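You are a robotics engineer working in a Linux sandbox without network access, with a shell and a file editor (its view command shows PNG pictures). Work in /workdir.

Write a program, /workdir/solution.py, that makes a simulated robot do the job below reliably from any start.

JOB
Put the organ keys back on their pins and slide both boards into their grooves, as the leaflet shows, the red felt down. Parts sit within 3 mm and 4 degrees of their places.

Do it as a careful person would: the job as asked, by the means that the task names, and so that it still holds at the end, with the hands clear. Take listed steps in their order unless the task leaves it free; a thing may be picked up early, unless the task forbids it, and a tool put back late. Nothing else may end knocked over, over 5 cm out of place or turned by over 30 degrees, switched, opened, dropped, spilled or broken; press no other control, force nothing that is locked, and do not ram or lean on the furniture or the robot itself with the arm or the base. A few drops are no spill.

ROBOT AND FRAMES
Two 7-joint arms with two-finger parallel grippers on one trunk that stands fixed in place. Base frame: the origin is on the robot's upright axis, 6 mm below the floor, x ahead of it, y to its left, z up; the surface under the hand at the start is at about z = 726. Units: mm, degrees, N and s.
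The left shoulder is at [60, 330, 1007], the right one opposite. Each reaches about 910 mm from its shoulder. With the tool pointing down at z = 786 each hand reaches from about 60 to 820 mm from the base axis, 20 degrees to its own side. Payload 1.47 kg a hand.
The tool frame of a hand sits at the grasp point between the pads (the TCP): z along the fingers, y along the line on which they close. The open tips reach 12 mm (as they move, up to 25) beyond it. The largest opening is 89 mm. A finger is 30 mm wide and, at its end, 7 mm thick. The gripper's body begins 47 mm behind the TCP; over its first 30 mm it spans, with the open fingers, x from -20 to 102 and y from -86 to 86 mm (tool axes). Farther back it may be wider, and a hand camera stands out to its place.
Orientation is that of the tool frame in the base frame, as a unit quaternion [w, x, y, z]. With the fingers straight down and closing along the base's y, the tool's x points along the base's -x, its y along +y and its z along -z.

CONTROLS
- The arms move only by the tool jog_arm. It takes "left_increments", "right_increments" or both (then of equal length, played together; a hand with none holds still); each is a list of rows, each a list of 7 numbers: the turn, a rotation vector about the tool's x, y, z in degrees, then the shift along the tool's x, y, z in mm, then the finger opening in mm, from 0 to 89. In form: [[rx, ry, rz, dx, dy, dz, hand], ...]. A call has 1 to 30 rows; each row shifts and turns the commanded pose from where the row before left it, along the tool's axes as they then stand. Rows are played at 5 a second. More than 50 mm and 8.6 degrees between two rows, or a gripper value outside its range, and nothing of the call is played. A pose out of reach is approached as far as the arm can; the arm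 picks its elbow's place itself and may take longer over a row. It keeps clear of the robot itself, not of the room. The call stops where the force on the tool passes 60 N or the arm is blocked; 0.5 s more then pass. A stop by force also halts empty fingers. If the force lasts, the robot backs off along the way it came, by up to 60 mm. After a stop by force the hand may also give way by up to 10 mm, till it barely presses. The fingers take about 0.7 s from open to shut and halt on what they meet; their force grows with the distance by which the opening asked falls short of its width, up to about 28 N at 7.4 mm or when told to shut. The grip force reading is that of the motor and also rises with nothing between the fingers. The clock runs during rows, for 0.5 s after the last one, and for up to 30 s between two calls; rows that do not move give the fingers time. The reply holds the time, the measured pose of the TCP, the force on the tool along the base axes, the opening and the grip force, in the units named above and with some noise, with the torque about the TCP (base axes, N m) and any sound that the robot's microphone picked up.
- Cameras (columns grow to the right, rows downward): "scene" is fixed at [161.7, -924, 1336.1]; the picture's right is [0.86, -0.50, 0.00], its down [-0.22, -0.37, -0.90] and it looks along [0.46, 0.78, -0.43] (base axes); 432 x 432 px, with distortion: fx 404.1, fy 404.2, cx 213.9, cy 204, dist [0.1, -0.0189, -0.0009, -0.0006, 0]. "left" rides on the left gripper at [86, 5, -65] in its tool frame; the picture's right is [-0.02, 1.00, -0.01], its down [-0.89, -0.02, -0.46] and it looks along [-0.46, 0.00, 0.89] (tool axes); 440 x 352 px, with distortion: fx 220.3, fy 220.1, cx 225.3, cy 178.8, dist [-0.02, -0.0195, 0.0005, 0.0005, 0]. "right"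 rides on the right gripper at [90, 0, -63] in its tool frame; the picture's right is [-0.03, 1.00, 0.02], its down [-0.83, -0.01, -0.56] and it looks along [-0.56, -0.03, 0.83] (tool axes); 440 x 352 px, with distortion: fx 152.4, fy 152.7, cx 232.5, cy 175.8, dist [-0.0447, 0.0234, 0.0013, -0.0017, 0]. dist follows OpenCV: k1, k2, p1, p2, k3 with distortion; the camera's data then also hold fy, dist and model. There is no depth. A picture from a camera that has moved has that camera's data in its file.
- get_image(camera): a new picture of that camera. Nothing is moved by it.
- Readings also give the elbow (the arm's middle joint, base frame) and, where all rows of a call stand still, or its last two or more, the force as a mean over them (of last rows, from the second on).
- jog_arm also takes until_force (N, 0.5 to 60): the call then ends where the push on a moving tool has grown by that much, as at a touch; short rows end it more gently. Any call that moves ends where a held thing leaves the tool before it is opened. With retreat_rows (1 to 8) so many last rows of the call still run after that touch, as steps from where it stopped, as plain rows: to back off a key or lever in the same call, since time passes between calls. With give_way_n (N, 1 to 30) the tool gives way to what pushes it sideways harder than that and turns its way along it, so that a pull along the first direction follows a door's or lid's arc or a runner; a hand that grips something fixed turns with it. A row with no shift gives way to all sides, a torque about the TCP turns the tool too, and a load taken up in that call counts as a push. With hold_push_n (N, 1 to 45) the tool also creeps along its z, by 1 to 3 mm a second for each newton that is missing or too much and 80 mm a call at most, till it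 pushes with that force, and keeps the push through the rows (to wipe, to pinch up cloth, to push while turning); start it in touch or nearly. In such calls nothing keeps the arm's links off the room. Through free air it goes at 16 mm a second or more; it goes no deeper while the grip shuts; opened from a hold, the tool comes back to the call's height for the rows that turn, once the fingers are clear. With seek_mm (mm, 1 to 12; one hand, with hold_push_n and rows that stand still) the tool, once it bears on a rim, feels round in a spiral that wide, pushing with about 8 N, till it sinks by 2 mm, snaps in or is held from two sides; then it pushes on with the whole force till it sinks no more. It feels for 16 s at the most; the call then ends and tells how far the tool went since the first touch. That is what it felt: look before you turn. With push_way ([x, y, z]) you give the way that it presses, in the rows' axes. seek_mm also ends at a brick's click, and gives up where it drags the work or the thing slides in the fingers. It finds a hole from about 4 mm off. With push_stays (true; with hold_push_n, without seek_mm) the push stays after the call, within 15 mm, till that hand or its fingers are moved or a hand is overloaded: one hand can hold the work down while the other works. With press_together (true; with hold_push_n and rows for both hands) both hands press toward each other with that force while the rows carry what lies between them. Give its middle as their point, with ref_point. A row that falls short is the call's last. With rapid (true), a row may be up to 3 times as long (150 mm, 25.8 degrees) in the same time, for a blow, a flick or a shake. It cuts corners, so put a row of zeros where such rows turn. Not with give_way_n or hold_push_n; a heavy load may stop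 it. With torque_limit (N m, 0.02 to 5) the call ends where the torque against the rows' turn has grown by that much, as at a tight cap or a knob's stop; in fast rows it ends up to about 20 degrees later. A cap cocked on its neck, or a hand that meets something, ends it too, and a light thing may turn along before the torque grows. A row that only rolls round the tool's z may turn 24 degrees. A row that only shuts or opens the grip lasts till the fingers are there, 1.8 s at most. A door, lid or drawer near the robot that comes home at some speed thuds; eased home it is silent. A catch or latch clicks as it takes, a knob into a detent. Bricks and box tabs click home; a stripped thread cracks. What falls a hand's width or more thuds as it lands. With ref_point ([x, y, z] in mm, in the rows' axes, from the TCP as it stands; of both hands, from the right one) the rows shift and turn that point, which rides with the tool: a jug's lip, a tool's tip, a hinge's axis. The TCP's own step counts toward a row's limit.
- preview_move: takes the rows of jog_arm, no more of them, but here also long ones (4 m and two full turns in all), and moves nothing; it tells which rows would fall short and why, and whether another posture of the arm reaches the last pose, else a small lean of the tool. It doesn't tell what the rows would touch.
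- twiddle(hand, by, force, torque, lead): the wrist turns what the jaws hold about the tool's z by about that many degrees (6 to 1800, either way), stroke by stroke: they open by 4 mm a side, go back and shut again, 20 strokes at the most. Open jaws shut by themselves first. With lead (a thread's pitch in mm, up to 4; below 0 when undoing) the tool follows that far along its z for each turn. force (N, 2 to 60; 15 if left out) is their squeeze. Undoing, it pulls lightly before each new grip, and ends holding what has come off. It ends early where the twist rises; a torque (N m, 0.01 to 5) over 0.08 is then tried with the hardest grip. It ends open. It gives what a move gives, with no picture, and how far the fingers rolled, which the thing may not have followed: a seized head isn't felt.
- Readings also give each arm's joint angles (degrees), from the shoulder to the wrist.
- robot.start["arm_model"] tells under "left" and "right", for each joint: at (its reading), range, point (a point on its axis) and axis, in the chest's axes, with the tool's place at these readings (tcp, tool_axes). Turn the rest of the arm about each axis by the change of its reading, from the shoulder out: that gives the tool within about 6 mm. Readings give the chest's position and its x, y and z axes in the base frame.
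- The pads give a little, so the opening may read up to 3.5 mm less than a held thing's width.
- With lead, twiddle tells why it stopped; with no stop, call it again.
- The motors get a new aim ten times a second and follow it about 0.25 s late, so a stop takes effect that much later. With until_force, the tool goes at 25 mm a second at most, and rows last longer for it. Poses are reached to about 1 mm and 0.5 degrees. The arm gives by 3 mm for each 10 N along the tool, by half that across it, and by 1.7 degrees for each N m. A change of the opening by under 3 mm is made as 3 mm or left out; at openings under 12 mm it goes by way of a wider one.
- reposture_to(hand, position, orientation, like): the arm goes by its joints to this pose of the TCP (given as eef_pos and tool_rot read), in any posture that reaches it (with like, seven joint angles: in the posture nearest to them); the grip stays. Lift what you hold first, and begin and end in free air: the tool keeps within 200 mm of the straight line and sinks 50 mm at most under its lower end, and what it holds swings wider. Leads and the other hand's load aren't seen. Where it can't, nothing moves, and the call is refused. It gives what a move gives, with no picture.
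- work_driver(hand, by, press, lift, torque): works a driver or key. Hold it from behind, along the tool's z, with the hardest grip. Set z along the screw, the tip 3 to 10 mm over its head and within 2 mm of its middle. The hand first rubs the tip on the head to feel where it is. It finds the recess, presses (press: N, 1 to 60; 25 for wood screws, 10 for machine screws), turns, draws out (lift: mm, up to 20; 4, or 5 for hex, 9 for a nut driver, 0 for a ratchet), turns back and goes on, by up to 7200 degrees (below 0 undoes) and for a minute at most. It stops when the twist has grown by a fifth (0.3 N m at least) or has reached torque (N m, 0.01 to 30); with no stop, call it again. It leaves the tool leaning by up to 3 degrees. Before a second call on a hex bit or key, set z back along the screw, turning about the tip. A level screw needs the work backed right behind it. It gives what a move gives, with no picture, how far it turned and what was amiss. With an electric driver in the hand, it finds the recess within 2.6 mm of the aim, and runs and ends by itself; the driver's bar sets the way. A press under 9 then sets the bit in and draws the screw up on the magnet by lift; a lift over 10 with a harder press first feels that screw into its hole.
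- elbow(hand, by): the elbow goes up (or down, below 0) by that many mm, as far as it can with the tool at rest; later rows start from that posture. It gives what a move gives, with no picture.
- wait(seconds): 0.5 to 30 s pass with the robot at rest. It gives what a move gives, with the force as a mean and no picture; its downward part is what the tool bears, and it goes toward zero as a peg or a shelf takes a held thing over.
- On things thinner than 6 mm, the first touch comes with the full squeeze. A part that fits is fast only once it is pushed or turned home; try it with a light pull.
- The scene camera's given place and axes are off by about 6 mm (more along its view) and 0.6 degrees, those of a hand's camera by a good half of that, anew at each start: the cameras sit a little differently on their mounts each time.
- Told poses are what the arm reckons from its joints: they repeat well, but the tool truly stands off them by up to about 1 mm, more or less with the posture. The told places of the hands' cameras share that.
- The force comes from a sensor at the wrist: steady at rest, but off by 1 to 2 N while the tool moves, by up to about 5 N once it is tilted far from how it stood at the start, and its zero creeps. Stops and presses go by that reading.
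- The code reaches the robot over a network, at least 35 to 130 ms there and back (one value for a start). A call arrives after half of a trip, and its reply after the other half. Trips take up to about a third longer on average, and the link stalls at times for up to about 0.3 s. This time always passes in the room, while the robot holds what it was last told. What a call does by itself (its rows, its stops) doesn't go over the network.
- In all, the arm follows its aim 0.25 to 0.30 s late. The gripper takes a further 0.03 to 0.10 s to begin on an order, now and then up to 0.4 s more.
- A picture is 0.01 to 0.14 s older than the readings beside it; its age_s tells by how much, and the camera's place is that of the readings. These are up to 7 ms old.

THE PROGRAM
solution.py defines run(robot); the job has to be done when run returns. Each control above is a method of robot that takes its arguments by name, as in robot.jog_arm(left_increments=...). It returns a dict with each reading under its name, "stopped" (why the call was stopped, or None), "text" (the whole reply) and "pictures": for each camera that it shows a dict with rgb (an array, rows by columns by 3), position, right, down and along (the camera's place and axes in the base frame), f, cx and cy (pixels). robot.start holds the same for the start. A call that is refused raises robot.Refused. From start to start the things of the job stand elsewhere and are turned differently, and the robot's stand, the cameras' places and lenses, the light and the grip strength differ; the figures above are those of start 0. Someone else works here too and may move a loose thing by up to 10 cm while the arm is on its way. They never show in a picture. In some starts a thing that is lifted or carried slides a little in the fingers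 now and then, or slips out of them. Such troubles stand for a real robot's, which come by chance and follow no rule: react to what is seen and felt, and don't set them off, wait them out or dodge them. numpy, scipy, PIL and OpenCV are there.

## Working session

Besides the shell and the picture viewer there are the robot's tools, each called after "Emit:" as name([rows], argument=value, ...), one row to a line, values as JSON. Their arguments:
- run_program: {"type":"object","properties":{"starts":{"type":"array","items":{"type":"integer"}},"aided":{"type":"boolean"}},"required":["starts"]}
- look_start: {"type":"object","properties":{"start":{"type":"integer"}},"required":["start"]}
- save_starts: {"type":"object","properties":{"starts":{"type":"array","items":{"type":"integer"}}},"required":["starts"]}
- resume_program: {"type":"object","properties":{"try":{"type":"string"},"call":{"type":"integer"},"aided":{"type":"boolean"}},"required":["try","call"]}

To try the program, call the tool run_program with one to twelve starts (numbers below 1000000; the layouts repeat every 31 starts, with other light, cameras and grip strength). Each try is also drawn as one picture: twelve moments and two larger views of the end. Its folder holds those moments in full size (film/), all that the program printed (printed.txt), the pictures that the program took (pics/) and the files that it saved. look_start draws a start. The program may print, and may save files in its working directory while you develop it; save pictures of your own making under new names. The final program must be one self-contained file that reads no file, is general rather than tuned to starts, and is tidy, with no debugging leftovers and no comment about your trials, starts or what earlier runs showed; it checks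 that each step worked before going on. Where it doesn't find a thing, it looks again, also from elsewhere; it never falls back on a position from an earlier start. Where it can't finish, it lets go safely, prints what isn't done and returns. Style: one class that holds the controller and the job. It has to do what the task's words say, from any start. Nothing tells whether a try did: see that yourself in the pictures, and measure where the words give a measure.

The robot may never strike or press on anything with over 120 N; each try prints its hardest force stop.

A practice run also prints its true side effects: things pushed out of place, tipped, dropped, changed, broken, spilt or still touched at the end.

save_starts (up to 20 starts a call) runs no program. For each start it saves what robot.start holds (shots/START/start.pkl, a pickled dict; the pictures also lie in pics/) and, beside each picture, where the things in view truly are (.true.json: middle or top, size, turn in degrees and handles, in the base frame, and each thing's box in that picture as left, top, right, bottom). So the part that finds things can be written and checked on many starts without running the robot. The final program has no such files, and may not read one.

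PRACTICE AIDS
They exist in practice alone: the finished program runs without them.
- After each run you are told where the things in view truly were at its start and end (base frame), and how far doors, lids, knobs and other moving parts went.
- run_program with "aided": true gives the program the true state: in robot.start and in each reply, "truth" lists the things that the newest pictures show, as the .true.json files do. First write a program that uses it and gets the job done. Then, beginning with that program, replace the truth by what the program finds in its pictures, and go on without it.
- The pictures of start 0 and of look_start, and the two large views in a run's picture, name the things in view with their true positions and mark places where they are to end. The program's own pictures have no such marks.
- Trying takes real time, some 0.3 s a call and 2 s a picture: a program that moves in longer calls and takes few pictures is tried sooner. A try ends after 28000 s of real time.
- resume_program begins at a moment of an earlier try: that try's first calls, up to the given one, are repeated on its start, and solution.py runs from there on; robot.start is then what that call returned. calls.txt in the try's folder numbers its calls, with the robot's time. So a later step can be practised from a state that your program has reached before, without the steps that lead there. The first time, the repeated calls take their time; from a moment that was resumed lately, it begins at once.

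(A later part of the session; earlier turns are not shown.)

```bash
cd /workdir && ./S 032 | cut -c1-900; grep -a -c "NO WAY" runs/032*/log.txt | grep -v :0;  grep -a -h "unwound" runs/032*/log.txt | awk '{print $3}' | sort | uniq -c
```

```text
== 032_start48 94:[D#]slipped g.69 g.74 203:[G#]slipped g.78/90 g.82/90 H 267:[G#]slipped g.83/270 g.84/270 H g.7 420:[C]met beside g.91 g.93 474:[C]slipped g.2/90 g.25 g.53 g.94 PC28 707:DROP g.88 g.97 901:DROP g.73 g.7 1023:DROP g.8/90 g.91/270 g.79/90 g.8/90 g.77/90 g.84/270 H g.56 1178:DROP g.7/90 g.85/90 H 1236:[stop]slipped g.84/270 g.86/90 H g.58 END 1353 real 3766
== 032_start49 202:[G#]slipped g.81/270 g.88/270 H g.68 318:DROP g.76/270 g.86/270 H g.69 556:[G]slipped g.63/90 586:[G]did not close on g.69/90 g.68/90 H g.94 749:[B]slipped g.93 g.9 PC'28 PC'42 PC'54 854:[C']does not go home g.71 PC'28 PC'42 PC'54 882:[C']does not go home g.74 PC'28 PC'42 PC'54 910:[C']does not go home g.73 PC'28 PC'42 PC'54 938:[C']does not go home g.73 PC'28 PC'42 PC'54 966:[C']does not go home g.74 PC'28 PC'42 END 1060 real 3526
== 032_start50 222:DROP g.8/90 g.72/90 g.79/90 H g.74 PC'28 PC'42 659:DROP g.55 g.53 END 730 real 1857
== 032_start51 217:DROP g.81/270 g.81/270 g.78/270 H g.7 END 679 real 1695
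== 032_start63 160:DROP g.69/270 g.72/270 H g.66 650:DROP g.58/270 g.59/270 g.62/270 g.78/90 H g.45 END 811 real 2029
== 032_start64 205:DROP g.69/270 g.78/270 g.82/270 g.76/270 g.85/270 H g.66 582:DROP g.75/90 g.65/90 H g.85 711:DROP g.83/90 g.75/90 H g.82 836:[stop]did not close on 881:[stop]did not close on g.75/90 g.77/90 H g.51 END 991 real 2549
== 032_start66 140:[F#]slipped g.78 167:[F#]slipped g.72 g.63 369:[D]slipped g.95 394:[D]no longer where it was g.59 g.97 636:[C']slipped g.89 g.85 755:DROP g.73/270 g.7/270 g.72/90 g.67/90 g.72/90 g.72/90 g.7/270 881:[stop]slipped g.68/270 g.67/90 H 936:DROP g.66/90 g.7/270 H g.48 END 1048 real 2982
== 032_start72 211:DROP g.72 g.75 318:[D]slipped g.83 g.84 404:[E]slipped g.88 g.85 641:DROP g.9/90 g.84/90 H g.72 730:[front]slipped g.72 g.69 END 851 real 2263
== 032_start73 110:[D#]slipped g.62/270 g.66/270 H g.66 302:DROP g.6 g.64 492:[F]slipped g.45/270 g.52/270 H 548:[F]slipped g.53/270 g.54/270 H g.85 661:DROP g.88 g.82 PC'28 PC'42 PC'54 828:[C']does not go home g.76 PC'28 PC'42 PC'54 856:[C']does not go home g.76 PC'28 PC'42 PC'54 884:[C']does not go home g.71 PC'28 PC'42 PC'54 912:[C']does not go home g.72 PC'28 PC'42 PC'54 940:[C']does not go home g.74 PC'28 PC'42 PC'54 968:[C']does not go home g.72 PC'28 PC'42 PC'54 996:[C']does not go home g.73 PC'28 PC'42 PC'54 1024:[C']does not go home END 1026 real 3416
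== 032_start75 227:DROP g.54/270 g.59/270 g.59/270 g.55/270 g.57/270 g.57/270 g.61/270 g.6/270 g.61/270 g.59/270 g.59/270 g.56/270 g.58/270 g.59/270 g.63/270 477:[A#]did not close on g.57/270 g.59/270 519:[A#]did not close on g.59/270 g.57/270 g.6/270 END 572 real 1865
    140 570
```

```bash
cd /workdir && ls && wc -l src/*.py && cat build.sh S m
```

```text
L
M
S
build.sh
dev
m
pics
runs
shots
solution.py
src
start0
tmp
   51 src/a_geometry.py
  309 src/b_models.py
  305 src/c_parts.py
  681 src/d_job.py
   65 src/z_dev.py
 1411 total
#!/bin/bash
# build.sh dev|final
cd /workdir
if [ "$1" = final ]; then cat src/[a-y]_*.py | grep -v '#dbg' > solution.py; else cat src/[a-z]_*.py > solution.py; fi
python3 -c "import solution" && wc -l solution.py
#!/usr/bin/env python3
# S run [starts...] : one-line story of each start
import sys,glob,re
for d in sorted(glob.glob(f'/workdir/runs/{sys.argv[1]}_start*'),key=lambda d:int(d.split('start')[1])):
    if sys.argv[2:] and d.split('start')[1] not in sys.argv[2:]: continue
    out=[];last=None
    for l in open(d+'/log.txt',errors='ignore'):
        w=l.split()
        if w[1]=='TROUBLE':
            if not(out and out[-1].endswith('DROP') and 'slipped' in l): out.append(f"{w[0]}:[{w[2]}]"+' '.join(x for x in w[3:] if x not in('the','part','board','is','out','of','fingers','something','its','aim'))[:22])
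        elif w[1]=='DROPPED': out.append(w[0]+':DROP')
        elif w[1]=='WOUND': pass
        elif w[1]=='guess' and w[0]!=last:
            last=w[0]; m=re.search(r' (\d\.\d+) (\d+) \[',l); out.append(f"g{m[1][1:]}"+('/'+m[2] if m[2]!='0' else ''))
        elif w[1]=='plan' and 'other hand' in l: out.append('H')
        elif w[1]=='pressed' and int(re.search(r' (\d+) (\d+) ',l[6:])[2])>16: out.append('P'+w[2]+re.search(r' (\d+) (\d+) ',l[6:])[2])
        elif w[1]=='Traceback': out.append('EXC '+l.strip()[-130:])
        elif w[1]=='END': out.append(f'END {w[0]} real {float(w[5]):.0f}')
    print('==',d.split('/')[-1],' '.join(out))
#!/bin/bash
W=${W:-170} ./M $@ | sed 's/ q \[[^]]*\]//;s/the arm fell short.*/SHORT/'; echo
```

```bash
cd /workdir && cat src/d_job.py | head -520
```

```text
class OrganFitter:
    """Moves one arm at a time and does the job. A step that fails raises RuntimeError.

    A part that can't go straight to its seat is first put on the bench, a free spot of the table.
    A loose part's state is "untouched", "benched", or "strayed" if it had to be searched for.
    """

    def __init__(self, robot):
        self.robot, self.reading = robot, robot.start
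        self.failures = RuntimeError, robot.Refused
        self.hand = "left"
        self.aim = {hand: self.tool(hand) for hand in SIDE}
        self.opening = dict.fromkeys(SIDE, 89.0)
        self.mount = {hand: inv(self.tool(hand)) @ told_camera(robot.start["pictures"][hand]) for hand in SIDE}
        self.trim = {hand: np.eye(4) for hand in SIDE}
        self.table, self.scale = 720.0, 1.0
        self.frame, self.loose, self.fitted = None, [], []
        self.part, self.held, self.grip = None, None, None
        self.failed_grasps = []

    # ------------------------------------------------------------ moving

    def tool(self, hand=None):
        hand = hand or self.hand
        pose = shift(*self.reading[f"{hand}_eef_pos"])
        pose[:3, :3] = Rotation.from_quat(np.roll(self.reading[f"{hand}_tool_rot"], -1)).as_matrix()
        return pose

    def width(self):
        return self.reading[f"{self.hand}_grip_width"]

    def jog(self, *way, step=40, touch=None):
        """Sends the hand through the poses. Tells why it did not get to the last one, if so."""
        rows, now = [], self.aim[self.hand]
        for goal in way:
            change = six_of(goal) - six_of(now)
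            for pose in between(now, goal, int(np.ceil(max(1, norm(change[:3]) / step, np.abs(change[3:]).sum() / 8.4))))[1:]:
                row, now = inv(now) @ pose, pose
                rows.append([*Rotation.from_matrix(row[:3, :3]).as_rotvec(degrees=True), *row[:3, 3]])
        rows += [[0] * 6] * (touch is None)
        rows = [[*map(float, row), self.opening[self.hand]] for row in rows]
        guard = {"until_force": touch} if touch else {}
        for first in range(0, len(rows), 30):
            self.reading = self.robot.jog_arm(**{f"{self.hand}_increments": rows[first:first + 30]}, **guard)
            if self.reading["stopped"]:
                break
        error = six_of(self.tool()) - six_of(now)
        reason = self.reading["stopped"] or "the arm fell short of its aim" * bool(np.abs(error).max() > 10)
        log('  mv', self.hand[0], six_of(now), 'err', error, 'w', self.width(), 'F', self.reading[f"{self.hand}_ft_force"], self.reading[f"{self.hand}_moment"], 'q', np.int32(self.reading[f"{self.hand}_joint angles"]), reason or None)  #dbg
        # The commanded pose can't be read; it is taken to lie between the reckoned and the measured one.
        self.aim[self.hand] = tool_of(six_of(now) + (1 if reason else 0.55) * error)
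        if self.held:
            self.held.pose = self.tool() @ self.grip
            if self.width() < 5:
                self.held.state, self.held = "strayed", None
                raise RuntimeError("the part slipped out of the fingers")
        return self.jog(*way, step=step, touch=touch) if "left the tool" in reason else reason

    def move(self, *way, opening=None, step=40, touch=None):
        """Moves through the poses. With `touch` (N) it stops at that force and tells if it did."""
        if opening is not None:
            self.opening[self.hand] = float(min(opening, 89))
        reason = self.jog(*way, step=step, touch=touch)
        if reason and not touch:
            raise RuntimeError(reason)
        return bool(self.reading["stopped"])

    def cross(self, way, step, limit):
        """Makes a long move, and tells if the hand got there.

        If a joint winds up beyond the limit, the arm comes anew from a better posture.
        """
        reason = self.jog(*way, step=step)
        wound = np.abs(self.reading[f"{self.hand}_joint angles"][:5:2]).max() > limit
        if (reason or wound) and not self.reading["stopped"]:
            log('WOUND UP')  #dbg
            self.withdraw()
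            self.unwind()
            reason = self.jog(*arc(self.hand, self.aim[self.hand], self.raised(way[-1], 220)), way[-1], step=step)
        if self.reading["stopped"]:
            raise RuntimeError(reason)
        return not reason

    def raised(self, tool, height=135):
        """The pose above this one at which the hand and its load pass over everything."""
        level = max([self.table + height] + [apply(part.pose, part.points)[:, 2].max() + 50 for part in self.loose])
        return within_reach(self.hand, shift(z=max(level - tool[2, 3], 0)) @ tool)

    def travel(self, goal, opening=89):
        """Takes the hand over everything to the goal, or as near to it as the arm gets."""
        if self.tool()[2, 3] < self.table + 110:
            self.move(self.raised(self.aim[self.hand]))
        self.opening[self.hand] = 0.0 if self.held else float(opening)
        self.cross([*arc(self.hand, self.raised(self.aim[self.hand]), self.raised(goal)), goal], step=40, limit=120)

    def carry(self, goal):
        """Takes the held part to the goal gently, and no higher than it must to clear the things between."""
        outline = np.r_[apply(self.grip, self.held.points[::3]), finger_points(self.width())]
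        for height in range(26, 120, 8):
            way = arc(self.hand, *(shift(z=max(self.table + height - apply(end, outline)[:, 2].min(), 0)) @ end
                                   for end in (self.aim[self.hand], goal)))
            if all(clearance(apply(pose, outline), self.scene()) > 11
                   for ends in zip(way, way[1:]) for pose in between(*ends, 8)):
                break
        if not self.cross([*way, goal], step=25, limit=168):
            raise RuntimeError("the part could not be carried there")

    def settle(self, goal, points, tolerance):
        """Goes to the goal again and again, until these points of the tool measure true in its x and y."""
        for _ in range(10):
            self.move(goal, step=8)
            if np.all(np.abs(apply(inv(goal) @ self.tool(), points) - points)[:, :2] < tolerance):
                break

    def lower(self, depth, touch, step):
        """Goes straight down and tells if something was touched on the way."""
        return self.move(shift(z=-depth) @ self.aim[self.hand], touch=touch, step=step)

    def withdraw(self):
        """Takes the hand up and to its own side."""
        self.jog(self.raised(self.aim[self.hand], 200))
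        self.move(shift(430, 430 * SIDE[self.hand], 1000) @ turn(pitch=5) @ DOWN)

    def use(self, hand):
        """Makes this the working hand, with the other one out of its way."""
        if hand != self.hand:
            self.withdraw()
            self.hand = hand

    def unwind(self):
        """Brings the arm into the posture that leaves its joints the most room to turn, if it finds a way."""
        for x, y, z in (570, 360, 990), (520, 480, 1040), (620, 400, 1040), (450, 520, 1100):
            with suppress(self.robot.Refused):
                self.reading = self.robot.reposture_to(hand=self.hand, position=[x, y * SIDE[self.hand], z],
                                                       orientation=[0, 1, 0, 0], like=[0, 20, 0, 100, 0, 60, 0])
                self.aim[self.hand] = self.tool()
                log('unwound', x, self.reading[f"{self.hand}_joint angles"])  #dbg
                return
        log('NO WAY')  #dbg

    # ------------------------------------------------------------ looking

    def picture(self):
        picture = self.robot.get_image(camera=self.hand)["pictures"][self.hand]
        return make_view(picture, self.trim[self.hand], self.tool(), self.width())

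    def look(self, x, y, height, heading=0.0, tilt=-5.0, opening=89):
        """A picture from this height over a spot of the table."""
        camera = shift(x, y, self.table + height) @ turn(heading, 0, tilt) @ DOWN @ turn(90)
        self.travel(within_reach(self.hand, camera @ inv(self.mount[self.hand])), opening)
        return self.picture()

    def scene(self, without=None):
        return [body for body in (self.frame, *self.loose) if body is not without]

    def bench(self):
        """A free spot of the table: in front of the frame, or else farther aside."""
        x, y = self.frame.pose[:2, 3]
        spots = [shift(np.clip(x - 235, 340, 400), y, self.table)]
        spots += [shift(380, y - np.sign(y) * aside, self.table) for aside in (130, 260, -130)]
        patch = list(product(range(-45, 46, 6), range(-126, 127, 6), [10]))
        return max(spots, key=lambda spot: clearance(apply(spot, patch), self.scene()) > 0)

    def calibrate(self):
        """Finds the frame, the parts' scale, the table's height and how this hand's camera truly sits."""
        side = SIDE[self.hand]
        for x, y in (580, 80), (660, -40), (600, 250), (540, 0), (640, 120):
            frame = self.frame = make_body("frame", 1, np.eye(4))
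            views = [self.look(x, side * y, 380, tilt=0)]
            score, frame.pose, scale = spot_frame(views[0], frame, self.table, (0.93, 1, 1.07), (660, 0), 800, range(-45, 46, 3))
            log('frame score', score)  #dbg
            if score < 0.45:
                continue
            self.travel(self.bench() @ shift(z=110) @ DOWN, opening=14)
            if self.lower(65, touch=5, step=5) or not self.lower(45, touch=2.5, step=1.5):
                continue
            self.table = self.tool()[2, 3] - tip_length(14)
            rough = shift(z=self.table - frame.pose[2, 3]) @ frame.pose
            for ahead, aside, height, heading, tilt in ((-110, 0, 230, 0, -10), (-30, -40, 270, 60, -15),
                                                        (20, 0, 190, 0, -5), (0, 50, 260, -85, -5)):
                spot = apply(rough, (ahead, side * aside, 0))
                views.append(self.look(*spot[:2], height, angles(rough)[0] + side * heading, tilt))

            def adjust(values):
                frame.pose = start @ shift(*values[:2]) @ turn(values[2]) @ np.diag([scale + values[3]] * 3 + [1])
                self.trim[self.hand][:] = step_of(values[4:])

            trials = []
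            for start in lookalikes(rough):
                adjust(np.zeros(10))
                support = fit(frame, views, [], adjust, (9, 9, 3, 0.05, 3, 3, 4, 0.5, 0.5, 0.5), (12, 9, 6, 4, 3, 2, 2))
                trials.append((support, frame.pose, self.trim[self.hand].copy()))
            _, frame.pose, self.trim[self.hand][:] = best_of(trials)
            log('trials', np.array([t[0] for t in trials]))  #dbg
            log('calibrated', np.array([support_in(view, frame, []) for view in views]), self.table, frame.pose[:3, 3], norm(frame.pose[:3, 0]), self.trim[self.hand][:3, 3], angles(self.trim[self.hand]))  #dbg
            if min(support_in(view, frame, []) for view in views) > 0.25:
                scale = norm(frame.pose[:3, 0])
                self.frame = make_body("frame", scale, frame.pose @ np.diag([1 / scale] * 3 + [1]))
                return self.table, scale
            self.trim[self.hand][:] = np.eye(4)
        raise RuntimeError("the key frame was not found")

    def follow_frame(self, view, others):
        """Measures the frame anew in this picture, and tells if it still stands there."""
        before = self.frame.pose
        support = fit_pose(self.frame, [view], others, (0.7, 0.7, 0.01, 0.3, 0.01, 0.01))
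        log('frame fit', support, (inv(before) @ self.frame.pose)[:2, 3], angles(inv(before) @ self.frame.pose)[0])  #dbg
        return support > 0.21 and norm(self.frame.pose[:3, 3] - before[:3, 3]) < 3

    def find_frame(self):
        """Looks for the frame around its last place."""
        last, others = self.frame.pose, [self.held] * bool(self.held)
        (x, y), headings = last[:2, 3], angles(last)[0] + np.arange(-45, 46, 3)
        loosely = (5, 5, 0.01, 2, 0.01, 0.01), (9, 6, 4, 3, 2)
        for ahead, aside in (-50, 0), (-20, 90), (-90, -70):
            views = [self.look(x + ahead, y + aside * SIDE[self.hand], 360, tilt=0)]
            spotted = spot_frame(views[0], self.frame, self.table, [1], (x, y), 640, headings)[1]
            fit_best(self.frame, [last, *lookalikes(spotted)], views, others, *loosely)
            spot = apply(self.frame.pose, (-30, 50 * SIDE[self.hand], 0))
            if norm(spot - last[:3, 3]) < 250:
                views.append(self.look(*spot[:2], 250, angles(self.frame.pose)[0]))
                fit_best(self.frame, [last, *lookalikes(self.frame.pose)], views, others, *loosely)
                log('find frame', self.frame.pose[:2, 3], angles(self.frame.pose)[0])  #dbg
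                if self.follow_frame(views[1], others):
                    return
            self.frame.pose = last
        raise RuntimeError("the key frame was not found again")

    def missing(self):
        return [name for name in LEAFLET_ORDER if name not in self.fitted]

    def parts_for(self, name):
        return [part for part in self.loose if shape_of(part.name) == shape_of(name)]

    def survey(self, offset=0):
        """Looks over both trays and the table between them, and lists the loose parts anew."""
        x, y = np.clip(self.frame.pose[0, 3], 670, 720) + offset, self.frame.pose[1, 3]
        groups = []
        for hand in self.hand, OTHER[self.hand]:
            self.use(hand)
            groups.append([self.look(x + ahead, y + SIDE[hand] * (aside + offset), height) for ahead, aside, height
                           in ((-250, 70, 250), (-70, 210, 270), (80, 210, 250), (80, 400, 250), (-70, 400, 270))])
        views = sum(groups, [])
        self.loose = []
        floor, k = self.table + TRAY_FLOOR, self.scale
        spots = []
        for _, pose in sorted((match for view in views for match in spot_holes(view, floor + 16 * k, k)), key=lambda m: -m[0]):
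            if all(norm(pose[:3, 3] - other[:3, 3]) > 8 for other in spots):
                spots.append(pose)
        self.identify([name for name in self.missing() if name not in BOARDS], views,
                      [[pose @ turn(way) @ shift(-np.mean(PIN_X) * k, 0, -16 * k) for way in (0, 180)] for pose in spots])
        self.identify([name for name in self.missing() if name in BOARDS], views,
                      [[pose @ shift(along, 0, -11) for along in (-12, -6, 0, 6, 12)]
                       for group in groups for pose in spot_bars(group, floor + 11, 205 * k, self.scene())])

    def identify(self, names, views, sightings):
        """Shares the names out among the sightings, each a list of poses, by how well their shapes fit."""
        table = []
        for poses in sightings:
            best = {}
            for shape, name in {shape_of(name): name for name in names}.items():
                for pose in poses:
                    part = make_body(name, self.scale, pose)
                    support = fit_pose(part, best_views(views, part, 3), self.scene(), (3, 2, 2, 2, 0.1, 0.1), (4, 2, 2))
                    support *= has_room(part, self.table, self.scene())
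                    best[shape] = max(best.get(shape, (-1,)), (support, part.pose), key=lambda entry: entry[0])
            table.append([best[shape_of(name)] for name in names])
        supports = np.reshape([entry[0] for row in table for entry in row], (len(table), len(names)))
        for row, column in zip(*linear_sum_assignment(supports, maximize=True)):
            log('found', names[column], supports[row, column], table[row][column][1][:3, 3], angles(table[row][column][1]))  #dbg
            if supports[row, column] > 0.3:
                self.loose.append(make_body(names[column], self.scale, table[row][column][1]))

    def follow_parts(self, views, spot):
        """Measures the loose parts near this spot anew, since they may have been pushed along."""
        for part in self.loose:
            if norm(place_of(part) - spot) < 170:
                fit_best(part, [part.pose @ shift(along) for along in range(-48, 49, 12)], best_views(views, part, 3),
                         self.scene(without=part), *NUDGED)

    def likeliest(self, lost, views):
        """The best guess at the lost part in these pictures, after its score."""
        name, seat, evidence = lost.name, self.missing()[0], (views, self.table, self.scene())
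        guesses = spot_part(name, self.scale, *evidence)
        if shape_of(seat) == shape_of(name):
            guesses += [make_body(name, self.scale, pose) for pose in self.over_seat(seat)]
        score, best = verify(guesses, *evidence, place_of(lost))
        if best and name in WHITE_KEYS:
            rivals = [make_body(rival, self.scale, best.pose, best.tipped) for rival in self.missing() if rival in WHITE_KEYS]
            score, best = verify(rivals, *evidence, place_of(lost))
        if best: log('guess', best.name, score, best.tipped, apply(best.pose, middle_of(best)), angles(best.pose))  #dbg
        return score, best

    def search(self, lost):
        """Finds a part that may lie anyhow: looks all round its last place, and then farther off."""
        self.loose, last = self.scene(without=lost)[1:], place_of(lost)
        spots = [self.frame.pose[:2, 3] + offset for offset in product((-180, 20), (0, 145, -145, 340, -340))]
        results = []
        for x, y in sorted([last, *spots], key=lambda spot: norm(spot - last)):
            if y * SIDE[self.hand] < -100:
                self.use(OTHER[self.hand])
            views = [self.look(max(x + ahead, 320), y + aside, 230, heading) for ahead, aside, heading
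                     in ((50, 80, -45), (-80, 80, -25), (-30, 0, 0), (-80, -80, 25), (50, -80, 45))]
            self.follow_parts(views, (x, y))
            results.append(self.likeliest(lost, views))
            searched(self, lost, results[-1][1])  #dbg
            if results[-1][0] > 0.41:
                break
        score, found = best_of(results)
        if score < 0.2:
            raise RuntimeError("the part was not found")
        stayed = lost.state == "benched" and norm(place_of(found) - last) < 40
        self.part, found.state = found, "benched" if stayed else "strayed"
        self.loose.append(found)

    # ------------------------------------------------------------ planning

    def seat(self, name, hand=None):
        """Where a part belongs. Boards are alike end for end, so they face the way that suits the hand."""
        return self.frame.pose @ seat_of(name, self.scale) @ turn(180 * (name in BOARDS and (hand or self.hand) == "left"))

    def over_seat(self, name):
        """Poses that a part may have on its way down the pins or the grooves."""
        return [self.seat(name) @ shift(z=height) @ turn(pitch=pitch)
                for height, pitch in [(0, 0), *product((4, 10, 16, 22), (-3, 0, 3))]]

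    def entry(self, name):
        """The part's two points that go in first, and how high over the seat they do."""
        if name in BOARDS:
            return self.scale * np.array([(102.5, 0, 0), (-102.5, 0, 0)]), self.scale * (BOARDS[name][2] - BOARDS[name][1])
        return self.scale * np.array([(x, 0, 0) for x in PIN_X]), self.scale * (PIN_TOP - FELT_TOP)

    def threaded(self, part, name):
        """Whether the part is on both pins or in both grooves of this seat."""
        points, entry = self.entry(name)
        now = apply(inv(self.seat(name)) @ part.pose, points)
        return not part.tipped and np.abs(np.abs(now) - np.abs(points))[:, :2].max() < 4 and now[:, 2].max() < entry - 3

    def plan(self, parts, name):
        """The cheapest way to take one of these parts on toward this seat."""
        x, y = self.frame.pose[:2, 3]
        seats = {hand: self.seat(name, hand) @ shift(z=40) for hand in SIDE}
        best, least = None, np.inf
        for own_cost, target, manner in sorted((way for part in parts for way in manners(part)), key=lambda way: way[0]):
            if own_cost >= least:
                break
            plan = grasp(*manner)
            tool = plan.part.pose @ plan.hold
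            for hand in SIDE:
                cost = own_cost + strain(hand, tool) + 2 * (hand != self.hand)
                cost += 8 * sum(norm(tool[:3, 3] - failed) < 20 for failed in self.failed_grasps)
                if target == "seat":
                    cost += strain(hand, seats[hand] @ turn(plan.way) @ plan.hold)
                if cost >= least or target == "other hand" and (plan.part.tipped - 90 * SIDE[hand] + plan.way) % 360 == 180:
                    continue
                points = apply(tool, finger_points(plan.opening))
                room = min(clearance(points, self.scene(without=plan.part)), clearance(points, [plan.part]) + 1,
                           2 * (points[:, 2].min() - plan.floor))
                # The leaflet stands upright behind the frame.
                by_leaflet = points[(np.abs(points[:, 1] - y) < 250) & (points[:, 2] > self.table + 45), 0]
                by_leaflet -= max(x + 170, place_of(plan.part)[0] + 15)
                cost += 3 * max(3 - room, 0) + by_leaflet.max(initial=0) / 8
                if cost < least:
                    best, least, plan.hand, plan.target, plan.room = plan, cost, hand, target, room
                    plan.note = room, manner[1:]  #dbg
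        if not best:
            raise RuntimeError("no such part was seen within reach")
        log('plan', name, best.hand, best.part.state, best.part.tipped, '->', best.target, 'cost', least, 'room', best.note[0], np.array(best.note[1]), best.opening)  #dbg
        return best

    # ------------------------------------------------------------ handling

    def pick(self, plan):
        """Checks from close by that the part is still there, and lifts it."""
        part = self.part = plan.part
        self.use(plan.hand)
        views = []
        if part.name in BOARDS:
            across = (angles(part.pose)[0] + 30 * SIDE[self.hand]) % 180 - 90 - 30 * SIDE[self.hand]
            views.append(self.look(*apply(shift(*part.pose[:3, 3]) @ turn(across), (-10, 0, 0))[:2], 210, across, -10))
        self.failed_grasps.append((part.pose @ plan.hold)[:3, 3])
        self.travel(part.pose @ plan.hold @ shift(z=-45), opening=40)
        views.append(self.picture())
        before = part.pose  #dbg
        support = fit_pose(part, views, self.scene(without=part), *NUDGED)
        log('pick fit', support, (inv(before) @ part.pose)[:3, 3], angles(inv(before) @ part.pose)); shot(self, views[-1], 'pick')  #dbg
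        if support < 0.24:
            raise RuntimeError("the part is no longer where it was")
        self.close_on(plan, shortfall=2.5 if plan.target == "seat" else 7)
        self.failed_grasps.pop()
        self.loose = [other for other in self.loose if other is not part]
        self.move(within_reach(self.hand, shift(z=20) @ self.aim[self.hand]), step=10)

    def close_on(self, plan, shortfall):
        """Brings the fingers round the part, at most this far short of the plan, and shuts them on it."""
        part = plan.part
        self.move(part.pose @ plan.hold @ shift(z=-32), opening=plan.opening, step=8)
        self.settle(part.pose @ plan.hold @ shift(z=-32), [(0, 0, 50)], (1.2, 0.6))
        if self.move(self.aim[self.hand] @ shift(z=32), touch=3, step=2.5):
            if (inv(self.tool()) @ part.pose @ plan.hold)[2, 3] > shortfall:
                raise RuntimeError("the fingers met something beside the part")
            self.move(shift(z=1) @ self.tool())
        self.move(opening=0)
        if self.width() < 5 or self.width() > plan.width + 9:
            raise RuntimeError("the fingers did not close on the part")
        # The pads centre the part and turn it parallel to themselves.
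        seen = inv(self.tool() @ DOWN) @ part.pose
        x, _, z = apply(seen, plan.core)
        self.grip = DOWN @ shift(x, 0, z) @ turn(plan.way, 0, np.degrees(np.arcsin(seen[2, 0]))) @ shift(*-plan.core)
        if part.name in BOARDS and not part.tipped:
            self.grip = self.grip @ turn(plan.way)
        self.part = self.held = part
        log('grip', self.width(), plan.width, six_of(inv(self.grip)))  #dbg

    def release(self):
        """Opens the fingers a little and draws them off the part."""
        self.held = None
        self.move(opening=self.width() + 5)
        self.move(within_reach(self.hand, shift(z=35) @ self.aim[self.hand]), step=12)

    def hand_over(self):
        """Passes the held part to the other hand, which takes it a quarter turn farther round."""
        part, side, way = self.held, SIDE[self.hand], 180 * (self.grip[0, 0] < 0)
        between = shift(430, 0, self.table + 110) @ turn(roll=-45 * side)
        self.carry(between @ turn(way) @ shift(*-middle_of(part)) @ inv(self.grip))
        roll = 90 * side + way
        righted = make_body(part.name, self.scale, part.pose @ turn(roll=roll), (part.tipped - roll) % 360)
        righted.state = "strayed"
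        plan = grasp(righted, max(far_places(part.name), key=lambda x: abs(x - inv(self.grip)[0, 3])), 11, way)
        plan.opening += 12
        self.hand, self.held = OTHER[self.hand], None
        try:
            self.travel(righted.pose @ plan.hold @ shift(z=-70), opening=plan.opening)
            self.held = part; shot(self, self.picture(), 'pass'); self.held = None  #dbg
            self.close_on(plan, shortfall=4)
            self.hand, part = OTHER[self.hand], righted
        finally:
            self.held = None
            self.move(opening=self.width() + 14)
            self.move(self.aim[self.hand] @ shift(z=-70), step=15)
            self.use(OTHER[self.hand])
            self.held = part

    def set_down(self):
        """Puts the held part crosswise on the bench, where either hand can take it either way round."""
        part, heading = self.held, -75 * SIDE[self.hand] * np.sign(self.grip[0, 0])
        goal = self.bench() @ turn(heading) @ shift(-middle_of(part)[0], 0, -part.low[2])
        sure = part.state == "untouched"
        self.carry(shift(z=14 if sure else 26) @ goal @ inv(self.grip))
        self.lower(18 if sure else 36, touch=2.8, step=1.5)
        part.state = "benched"
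        self.release()
        log('set down', part.pose[2, 3] - goal[2, 3])  #dbg
        part.pose[2, 3] = goal[2, 3]
        if sure:
            self.loose.append(part)
        else:
            self.search(part)

    def measure_grip(self, view):
        """Measures how the part sits in the fingers, in which it may have slid."""
        part, pads, trials = self.held, self.tool() @ DOWN @ shift(z=-20), []
        for along, pitch in product(range(-16, 17, 4), range(-12, 10, 3)):
            part.pose = pads @ shift(along) @ turn(pitch=pitch) @ inv(pads) @ self.tool() @ self.grip
            support = fit_pose(part, [view], [], (1.2, 0.5, 0.5, 0.5, 0.3, 0.45), (6, 4, 2, 2))
            trials.append((support - 0.13 * bool(along or pitch), part.pose))
        support, part.pose = best_of(trials)
        before = self.tool() @ self.grip  #dbg
        log('held fit', support, trials[36][0], (inv(before) @ part.pose)[:3, 3], angles(inv(before) @ part.pose))  #dbg
        self.grip = inv(self.tool()) @ part.pose

    def take_aim(self, name, place):
        """Holds the part at this place over its seat. A key and the frame are measured in one picture,
        so that the camera's errors cancel."""
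        for _ in range(3):
            goal = self.seat(name) @ place @ inv(self.grip)
            if norm(goal[:2, 3] - self.tool()[:2, 3]) > 20:
                self.carry(goal)
            else:
                self.move(goal, step=10)
            view = self.picture()
            if name not in BOARDS:
                self.measure_grip(view)
            there = self.follow_frame(view, [self.held])
            shot(self, view, 'aim')  #dbg
            if there:
                return
            self.find_frame()
        raise RuntimeError("the key frame could not be measured")

    def follow_down(self, name, place):
        """Lowers the held part from this place toward its seat, as far as the fingers can follow."""
        fingers = apply(self.seat(name) @ place @ inv(self.grip), finger_points(self.width() + 5))
        depths = np.arange(apply(place, self.held.points)[:, 2].min() - 0.5, 0, -0.5)
        self.lower(next((depth for depth in depths if clearance(fingers - (0, 0, depth), [self.frame]) > 0.5), 0),
                   touch=6 if name in BOARDS else 3, step=1.2)
        left = inv(self.seat(name)) @ self.held.pose  #dbg
        log('insert', name, 'at', left[:3, 3], angles(left))  #dbg

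    def thread(self, name):
        """Puts the held key on its pins, tail first, or the held board in its grooves."""
        points, entry = self.entry(name)
        # The play of the holes is used to keep the white keys' heads clear of the black keys.
        slope = shift() if name in BOARDS else shift(-0.4 if name in WHITE_KEYS else 0.4) @ turn(pitch=-1.5)
        offsets = np.array([(0, 0), (0, 0), (0, 1), (0, -1), (-1.5, 0), (1.5, 0)]) * (1.6 if name in BOARDS else 1)
        self.take_aim(name, shift(z=self.frame.high[2] + 13 - seat_of(name, self.scale)[2, 3]) @ slope)
        for offset in offsets:
            self.take_aim(name, shift(z=entry + 11) @ slope)
            place = shift(*offset, entry + 5) @ slope
            self.settle(self.seat(name) @ place @ inv(self.grip), apply(self.grip, points), (0.6, 0.4))
            self.follow_down(name, place)
            if self.threaded(self.held, name):
                return
        raise RuntimeError("the part would not go in")

    def centre(self):
        """Feels for both ends of the held board's play in its grooves, and brings it to the middle."""
        start, along, stops = shift(z=1.5) @ self.aim[self.hand], self.held.pose[:3, 0], []
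```

```bash
cd /workdir && sed -n 520,700p src/d_job.py; cat src/z_dev.py
```

```text
        start, along, stops = shift(z=1.5) @ self.aim[self.hand], self.held.pose[:3, 0], []
        self.move(start)
        for distance in 8, -8:
            self.move(shift(*distance * along) @ start, touch=2.5, step=0.7)
            stops.append((self.tool() - start)[:3, 3] @ along)
        log('play', np.array(stops))  #dbg
        self.move(shift(*np.mean(stops) * along) @ start if np.ptp(stops) > 5 else start, step=1)

    def check_seating(self, part, name):
        """Looks from aside whether the part stands in line over its seat, however far it has sunk."""
        side = SIDE[self.hand]
        for _ in range(2):
            seat, heading = self.seat(name), angles(self.frame.pose)[0]
            if name in BOARDS:
                view = self.look(*apply(seat, (0, -70 * side, 0))[:2], 230, heading, 0)
            else:
                aside = side if abs(PIN_Y[name]) < 45 else -np.sign(PIN_Y[name])
                view = self.look(*apply(seat, (30, 75 * aside, 0))[:2], 220, heading, -10, opening=0)
            support = fit_best(part, self.over_seat(name), [view], [self.frame], (0.5, 0.2, 1.5, 0.1, 0.5, 1), (3, 2))
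            top, colours = top_of(part)
            support += 0.5 * colour_score([view], apply(part.pose, top), colours)
            rise = apply(inv(seat) @ part.pose, [(part.low[0], 0, 0), (part.high[0], 0, 0)])[:, 2]  #dbg
            log('seating', name, support, rise); self.held = part; shot(self, view, 'after'); self.held = None  #dbg
            if self.follow_frame(view, [part]) and support > 0.47:
                return
            self.find_frame()
        raise RuntimeError("the part is not over its seat")

    def point_at(self, spot):
        """Holds the shut fingers over a spot, leaning them if it is far. Returns the pose at which they would touch it."""
        side = SIDE[self.hand]
        for lean in range(0, 51, 2):
            goal = spot @ shift(z=0.5 + 5 * np.sin(np.radians(lean))) @ turn(-90 * side, lean * side) @ DOWN @ shift(z=-24)
            if spare_reach(self.hand, shift(z=32) @ goal) > 10:
                break
        self.travel(within_reach(self.hand, shift(z=60) @ goal), opening=0)
        self.settle(shift(z=32) @ goal, [(0, 0, 24)], 1)
        return goal

    def drag(self, part, hand):
        """Slides a part that the fingers can't get round toward the bench, by pressing on its top."""
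        self.use(hand)
        self.part, part.state, self.failed_grasps = part, "strayed", []
        top = apply(part.pose, top_of(part)[0])
        self.point_at(shift(*top[norm(top[:, :2] - place_of(part), axis=1).argmin()]))
        if not self.lower(42, touch=3, step=2):
            raise RuntimeError("the part is no longer where it was")
        way = self.bench()[:2, 3] - place_of(part)
        self.lower(2.5, touch=8, step=1)
        self.move(shift(*40 * way / norm(way)) @ self.aim[self.hand], touch=12, step=3)
        self.search(part)

    def press(self, name):
        """Pushes a part home with the end of the shut fingers, and feels by their height that it is."""
        k = self.scale
        if name in BOARDS:
            x, floor, _, height = BOARDS[name]
            spot = shift(x * k + 3 * np.sign(x), 0, (floor + height) * k)
        else:
            spot = shift(86 * k, np.clip(PIN_Y[name] * k, 18 - 95 * k, 95 * k - 18), (FELT_TOP + 16) * k)
        goal = self.point_at(self.frame.pose @ spot)
        for force in 8, 16, 28, 42, 54:
            self.lower(self.tool()[2, 3] - goal[2, 3] + 5 + 0.9 * force, touch=force, step=2.5)
            log('pressed', name, 0, force, self.tool()[2, 3] - goal[2, 3], self.reading[f"{self.hand}_ft_force"])  #dbg
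            if abs(self.tool()[2, 3] - goal[2, 3]) < 2:
                return
        raise RuntimeError("the part does not go home")

    # ------------------------------------------------------------ the job

    def advance(self, name):
        """Takes a part one step toward this seat."""
        parts = self.parts_for(name)
        self.part = next((part for part in parts if self.threaded(part, name)), None)
        if not self.part:
            plan = self.plan([part for part in parts if part.state != "untouched"] or parts, name)
            if plan.room < min(2 * len(self.failed_grasps) - (1 if plan.part.state == "strayed" else 4), 1.5):
                return self.drag(plan.part, plan.hand)
            self.pick(plan)
            if plan.target == "other hand":
                self.hand_over()
            if plan.target != "seat":
                return self.set_down()
            self.part.state = "strayed"
            self.thread(name)
            if name in BOARDS:
                self.centre()
            self.release()
        self.check_seating(self.part, name)
        self.press(name)
        self.loose = [part for part in self.loose if part is not self.part]
        join(self.frame, self.part, seat_of(name, self.scale))
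        self.fitted.append(name)

    def recover(self, setbacks):
        """Gets the hand clear after a failed step, and sees anew how things lie."""
        if self.held:
            self.held.state = "strayed"
            self.move(self.raised(self.aim[self.hand]), step=10)
            return self.set_down()
        self.release()
        self.withdraw()
        self.unwind()
        self.find_frame()
        name, lost = self.missing()[0], self.part
        if lost and (lost.state != "untouched" or setbacks % 2):
            return self.search(lost)
        self.survey(offset=(25, -40, 60)[setbacks % 3])
        if not self.parts_for(name):
            self.search(make_body(name, self.scale, self.frame.pose))

    def install(self, name):
        """Brings a part to this seat, in spite of setbacks."""
        setbacks, trouble, self.failed_grasps = 0, None, []
        for _ in range(20):
            try:
                if trouble:
                    self.recover(setbacks - 1)
                trouble = None
                self.advance(name)
            except self.failures as error:
                log('TROUBLE', name, error)  #dbg
                setbacks, trouble = setbacks + 1, error
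            if name in self.fitted:
                return
            if setbacks > 7:
                break
        raise RuntimeError(trouble or "the part could not be taken the right way")

    def prepare(self):
        """Measures the frame with each hand's camera, and finds the parts."""
        for self.hand in SIDE:
            self.unwind()
        results = []
        for hand in SIDE:
            self.use(hand)
            results.append(self.calibrate())
        self.table, self.scale = np.mean(results, 0)
        self.frame = make_body("frame", self.scale, shift(z=self.table - self.frame.pose[2, 3]) @ self.frame.pose)
        self.survey()

    def let_go(self):
        """Puts down what is held and takes the hand away."""
        with suppress(*self.failures):
            if self.held:
                self.set_down()
        with suppress(*self.failures):
            self.withdraw()

    def run(self):
        try:
            self.prepare()
            for name in self.missing():
                self.install(name)
            print("All keys and both boards are in place.")
        except self.failures as error:
            print(f"Not done: {', '.join(self.missing())} ({error}).")
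        self.let_go()


def run(robot):
    OrganFitter(robot).run()


import pickle, traceback, time
np.set_printoptions(precision=2, suppress=True, linewidth=250)
_S = dict(n=0, calls=0, job=None, shots=[], t=time.time())
def log(*a):
    a = [round(float(x), 2) if isinstance(x, (float, np.floating)) else ' '.join(str(x).split()).replace('[ ', '[') for x in a]
    with open('log.txt', 'a') as f: print(f"{_S['calls']}", *a, file=f)
def shot(job, view, tag):
    v = dict(vars(view)); v['rgb'] = np.uint8(v['rgb']); v['free'] = np.uint8(v['free']); v['trim'] = v['trim'].copy()
    B = (job.scene() if job.frame else []) + ([job.held] if job.held else [])
    _S['shots'].append(dict(tag=tag, call=_S['calls'], view=v, scale=job.scale, hand=job.hand, tool=job.tool(), table=job.table, nfit=0, fitted=list(job.fitted), held=job.held is not None,
                            bodies=[(b.name, b.pose.copy()) for b in B], extra=[(b.tipped, b.state) for b in B], truth=_S.get('truth')))
    log('shot', len(_S['shots']) - 1, tag)
def searched(job, lost, found):
    _S['shots'][-1].update(tag='search', lost=(lost.name, lost.pose.copy(), lost.tipped, lost.state), found=found and (found.pose.copy(), found.tipped),
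                           known=[(b.name, b.pose.copy(), b.tipped) for b in job.scene()])
class _Spy:
    def __init__(s, r): s.r = r; s.start = r.start; s.Refused = r.Refused
    def __getattr__(s, n):
        def f(**kw):
            if n == 'jog_arm' and _S.get('drop', 0):
                (key, rows), = kw.items(); i = _S['rng'].integers(min(len(rows), _S.pop('drop'))); w = _S['job'].width()
                rows = rows[:i] + [r[:6] + [w + 14] for r in (rows + [[0] * 7] * 3)[i:i + 3]]
                s.r.jog_arm(**{key: rows}); _S['calls'] += 2; log('DROPPED at row', i)
                return dict(s.r.jog_arm(**{key: [[0] * 7] * 2}), stopped='the held thing left the tool')
            _S['calls'] += 1; r = getattr(s.r, n)(**kw)
            extra = {k: v for k, v in r.items() if 'sound' in k or 'hear' in k or 'mic' in k}
            if extra: log('SOUND', extra)
            if n == 'get_image': _S['truth'] = r.get('truth')
            return r
        return f
class _Job(OrganFitter):
    def carry(s, goal):
        if _S['rng'].random() < _S.get('p', 0) * (4 if s.missing()[0] in BOARDS else 1) * (1 if s.missing()[0] not in _S.setdefault('dropped', []) else 0.1):
            _S['drop'] = _S.get('rows', 27); _S['dropped'].append(s.missing()[0])
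        if _S.get('far') and abs(six_of(s.tool())[4]) > 20 and s.tool()[0, 3] > 700 and s.missing()[0] not in _S['dropped']:
            _S['drop'] = 2; _S['dropped'].append(s.missing()[0])
        super().carry(goal)
    def prepare(s):
        if 'state' not in _S: super().prepare()
    def look(s, *a, **k):
        v = super().look(*a, **k); shot(s, v, 'look'); return v
def _restore(robot, st):
    pics = {h: robot.r.get_image(camera=h)['pictures'][h] for h in SIDE}
    robot.start = dict(robot.start, pictures=pics)
    job = _Job(robot)
    job.scale, job.table, job.hand = st['scale'], st['table'], st['hand']
    job.trim.update(st['trim'])
    B = [make_body(n, job.scale, p, e[0]) for (n, p), e in zip(st['bodies'], st['extra'])]
    for b, e in zip(B, st['extra']): b.state = e[1]
    if st['held']:
        job.part = job.held = B.pop(); job.grip = inv(st['tool']) @ job.held.pose
    job.frame, job.loose, job.fitted = B[0], B[1 + st["nfit"]:], list(st.get("fitted") or [b.name for b in B[1:1 + st["nfit"]]])
    for n in job.fitted: join(job.frame, make_body(n, job.scale, np.eye(4)), seat_of(n, job.scale))
    job.opening = {h: min(89, job.reading[h + '_grip_width']) for h in SIDE}
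    if st['held']: job.opening[job.hand] = 0
    return job
def run(robot):
    job = _restore(_Spy(robot), _S['state']) if 'state' in _S else _Job(_Spy(robot))
    _S['job'], _S['rng'] = job, np.random.default_rng(int(1e4 * abs(job.mount['left'][:3, 3].sum())))
    try: exp(job) if 'exp' in globals() else job.run()
    except Exception: log(traceback.format_exc()); print("EXC")
    log('END clock', job.reading['clock'], 'real', time.time() - _S['t'], 'cpu', time.process_time())
    pickle.dump(_S['shots'], open('shots.pkl', 'wb'))
```

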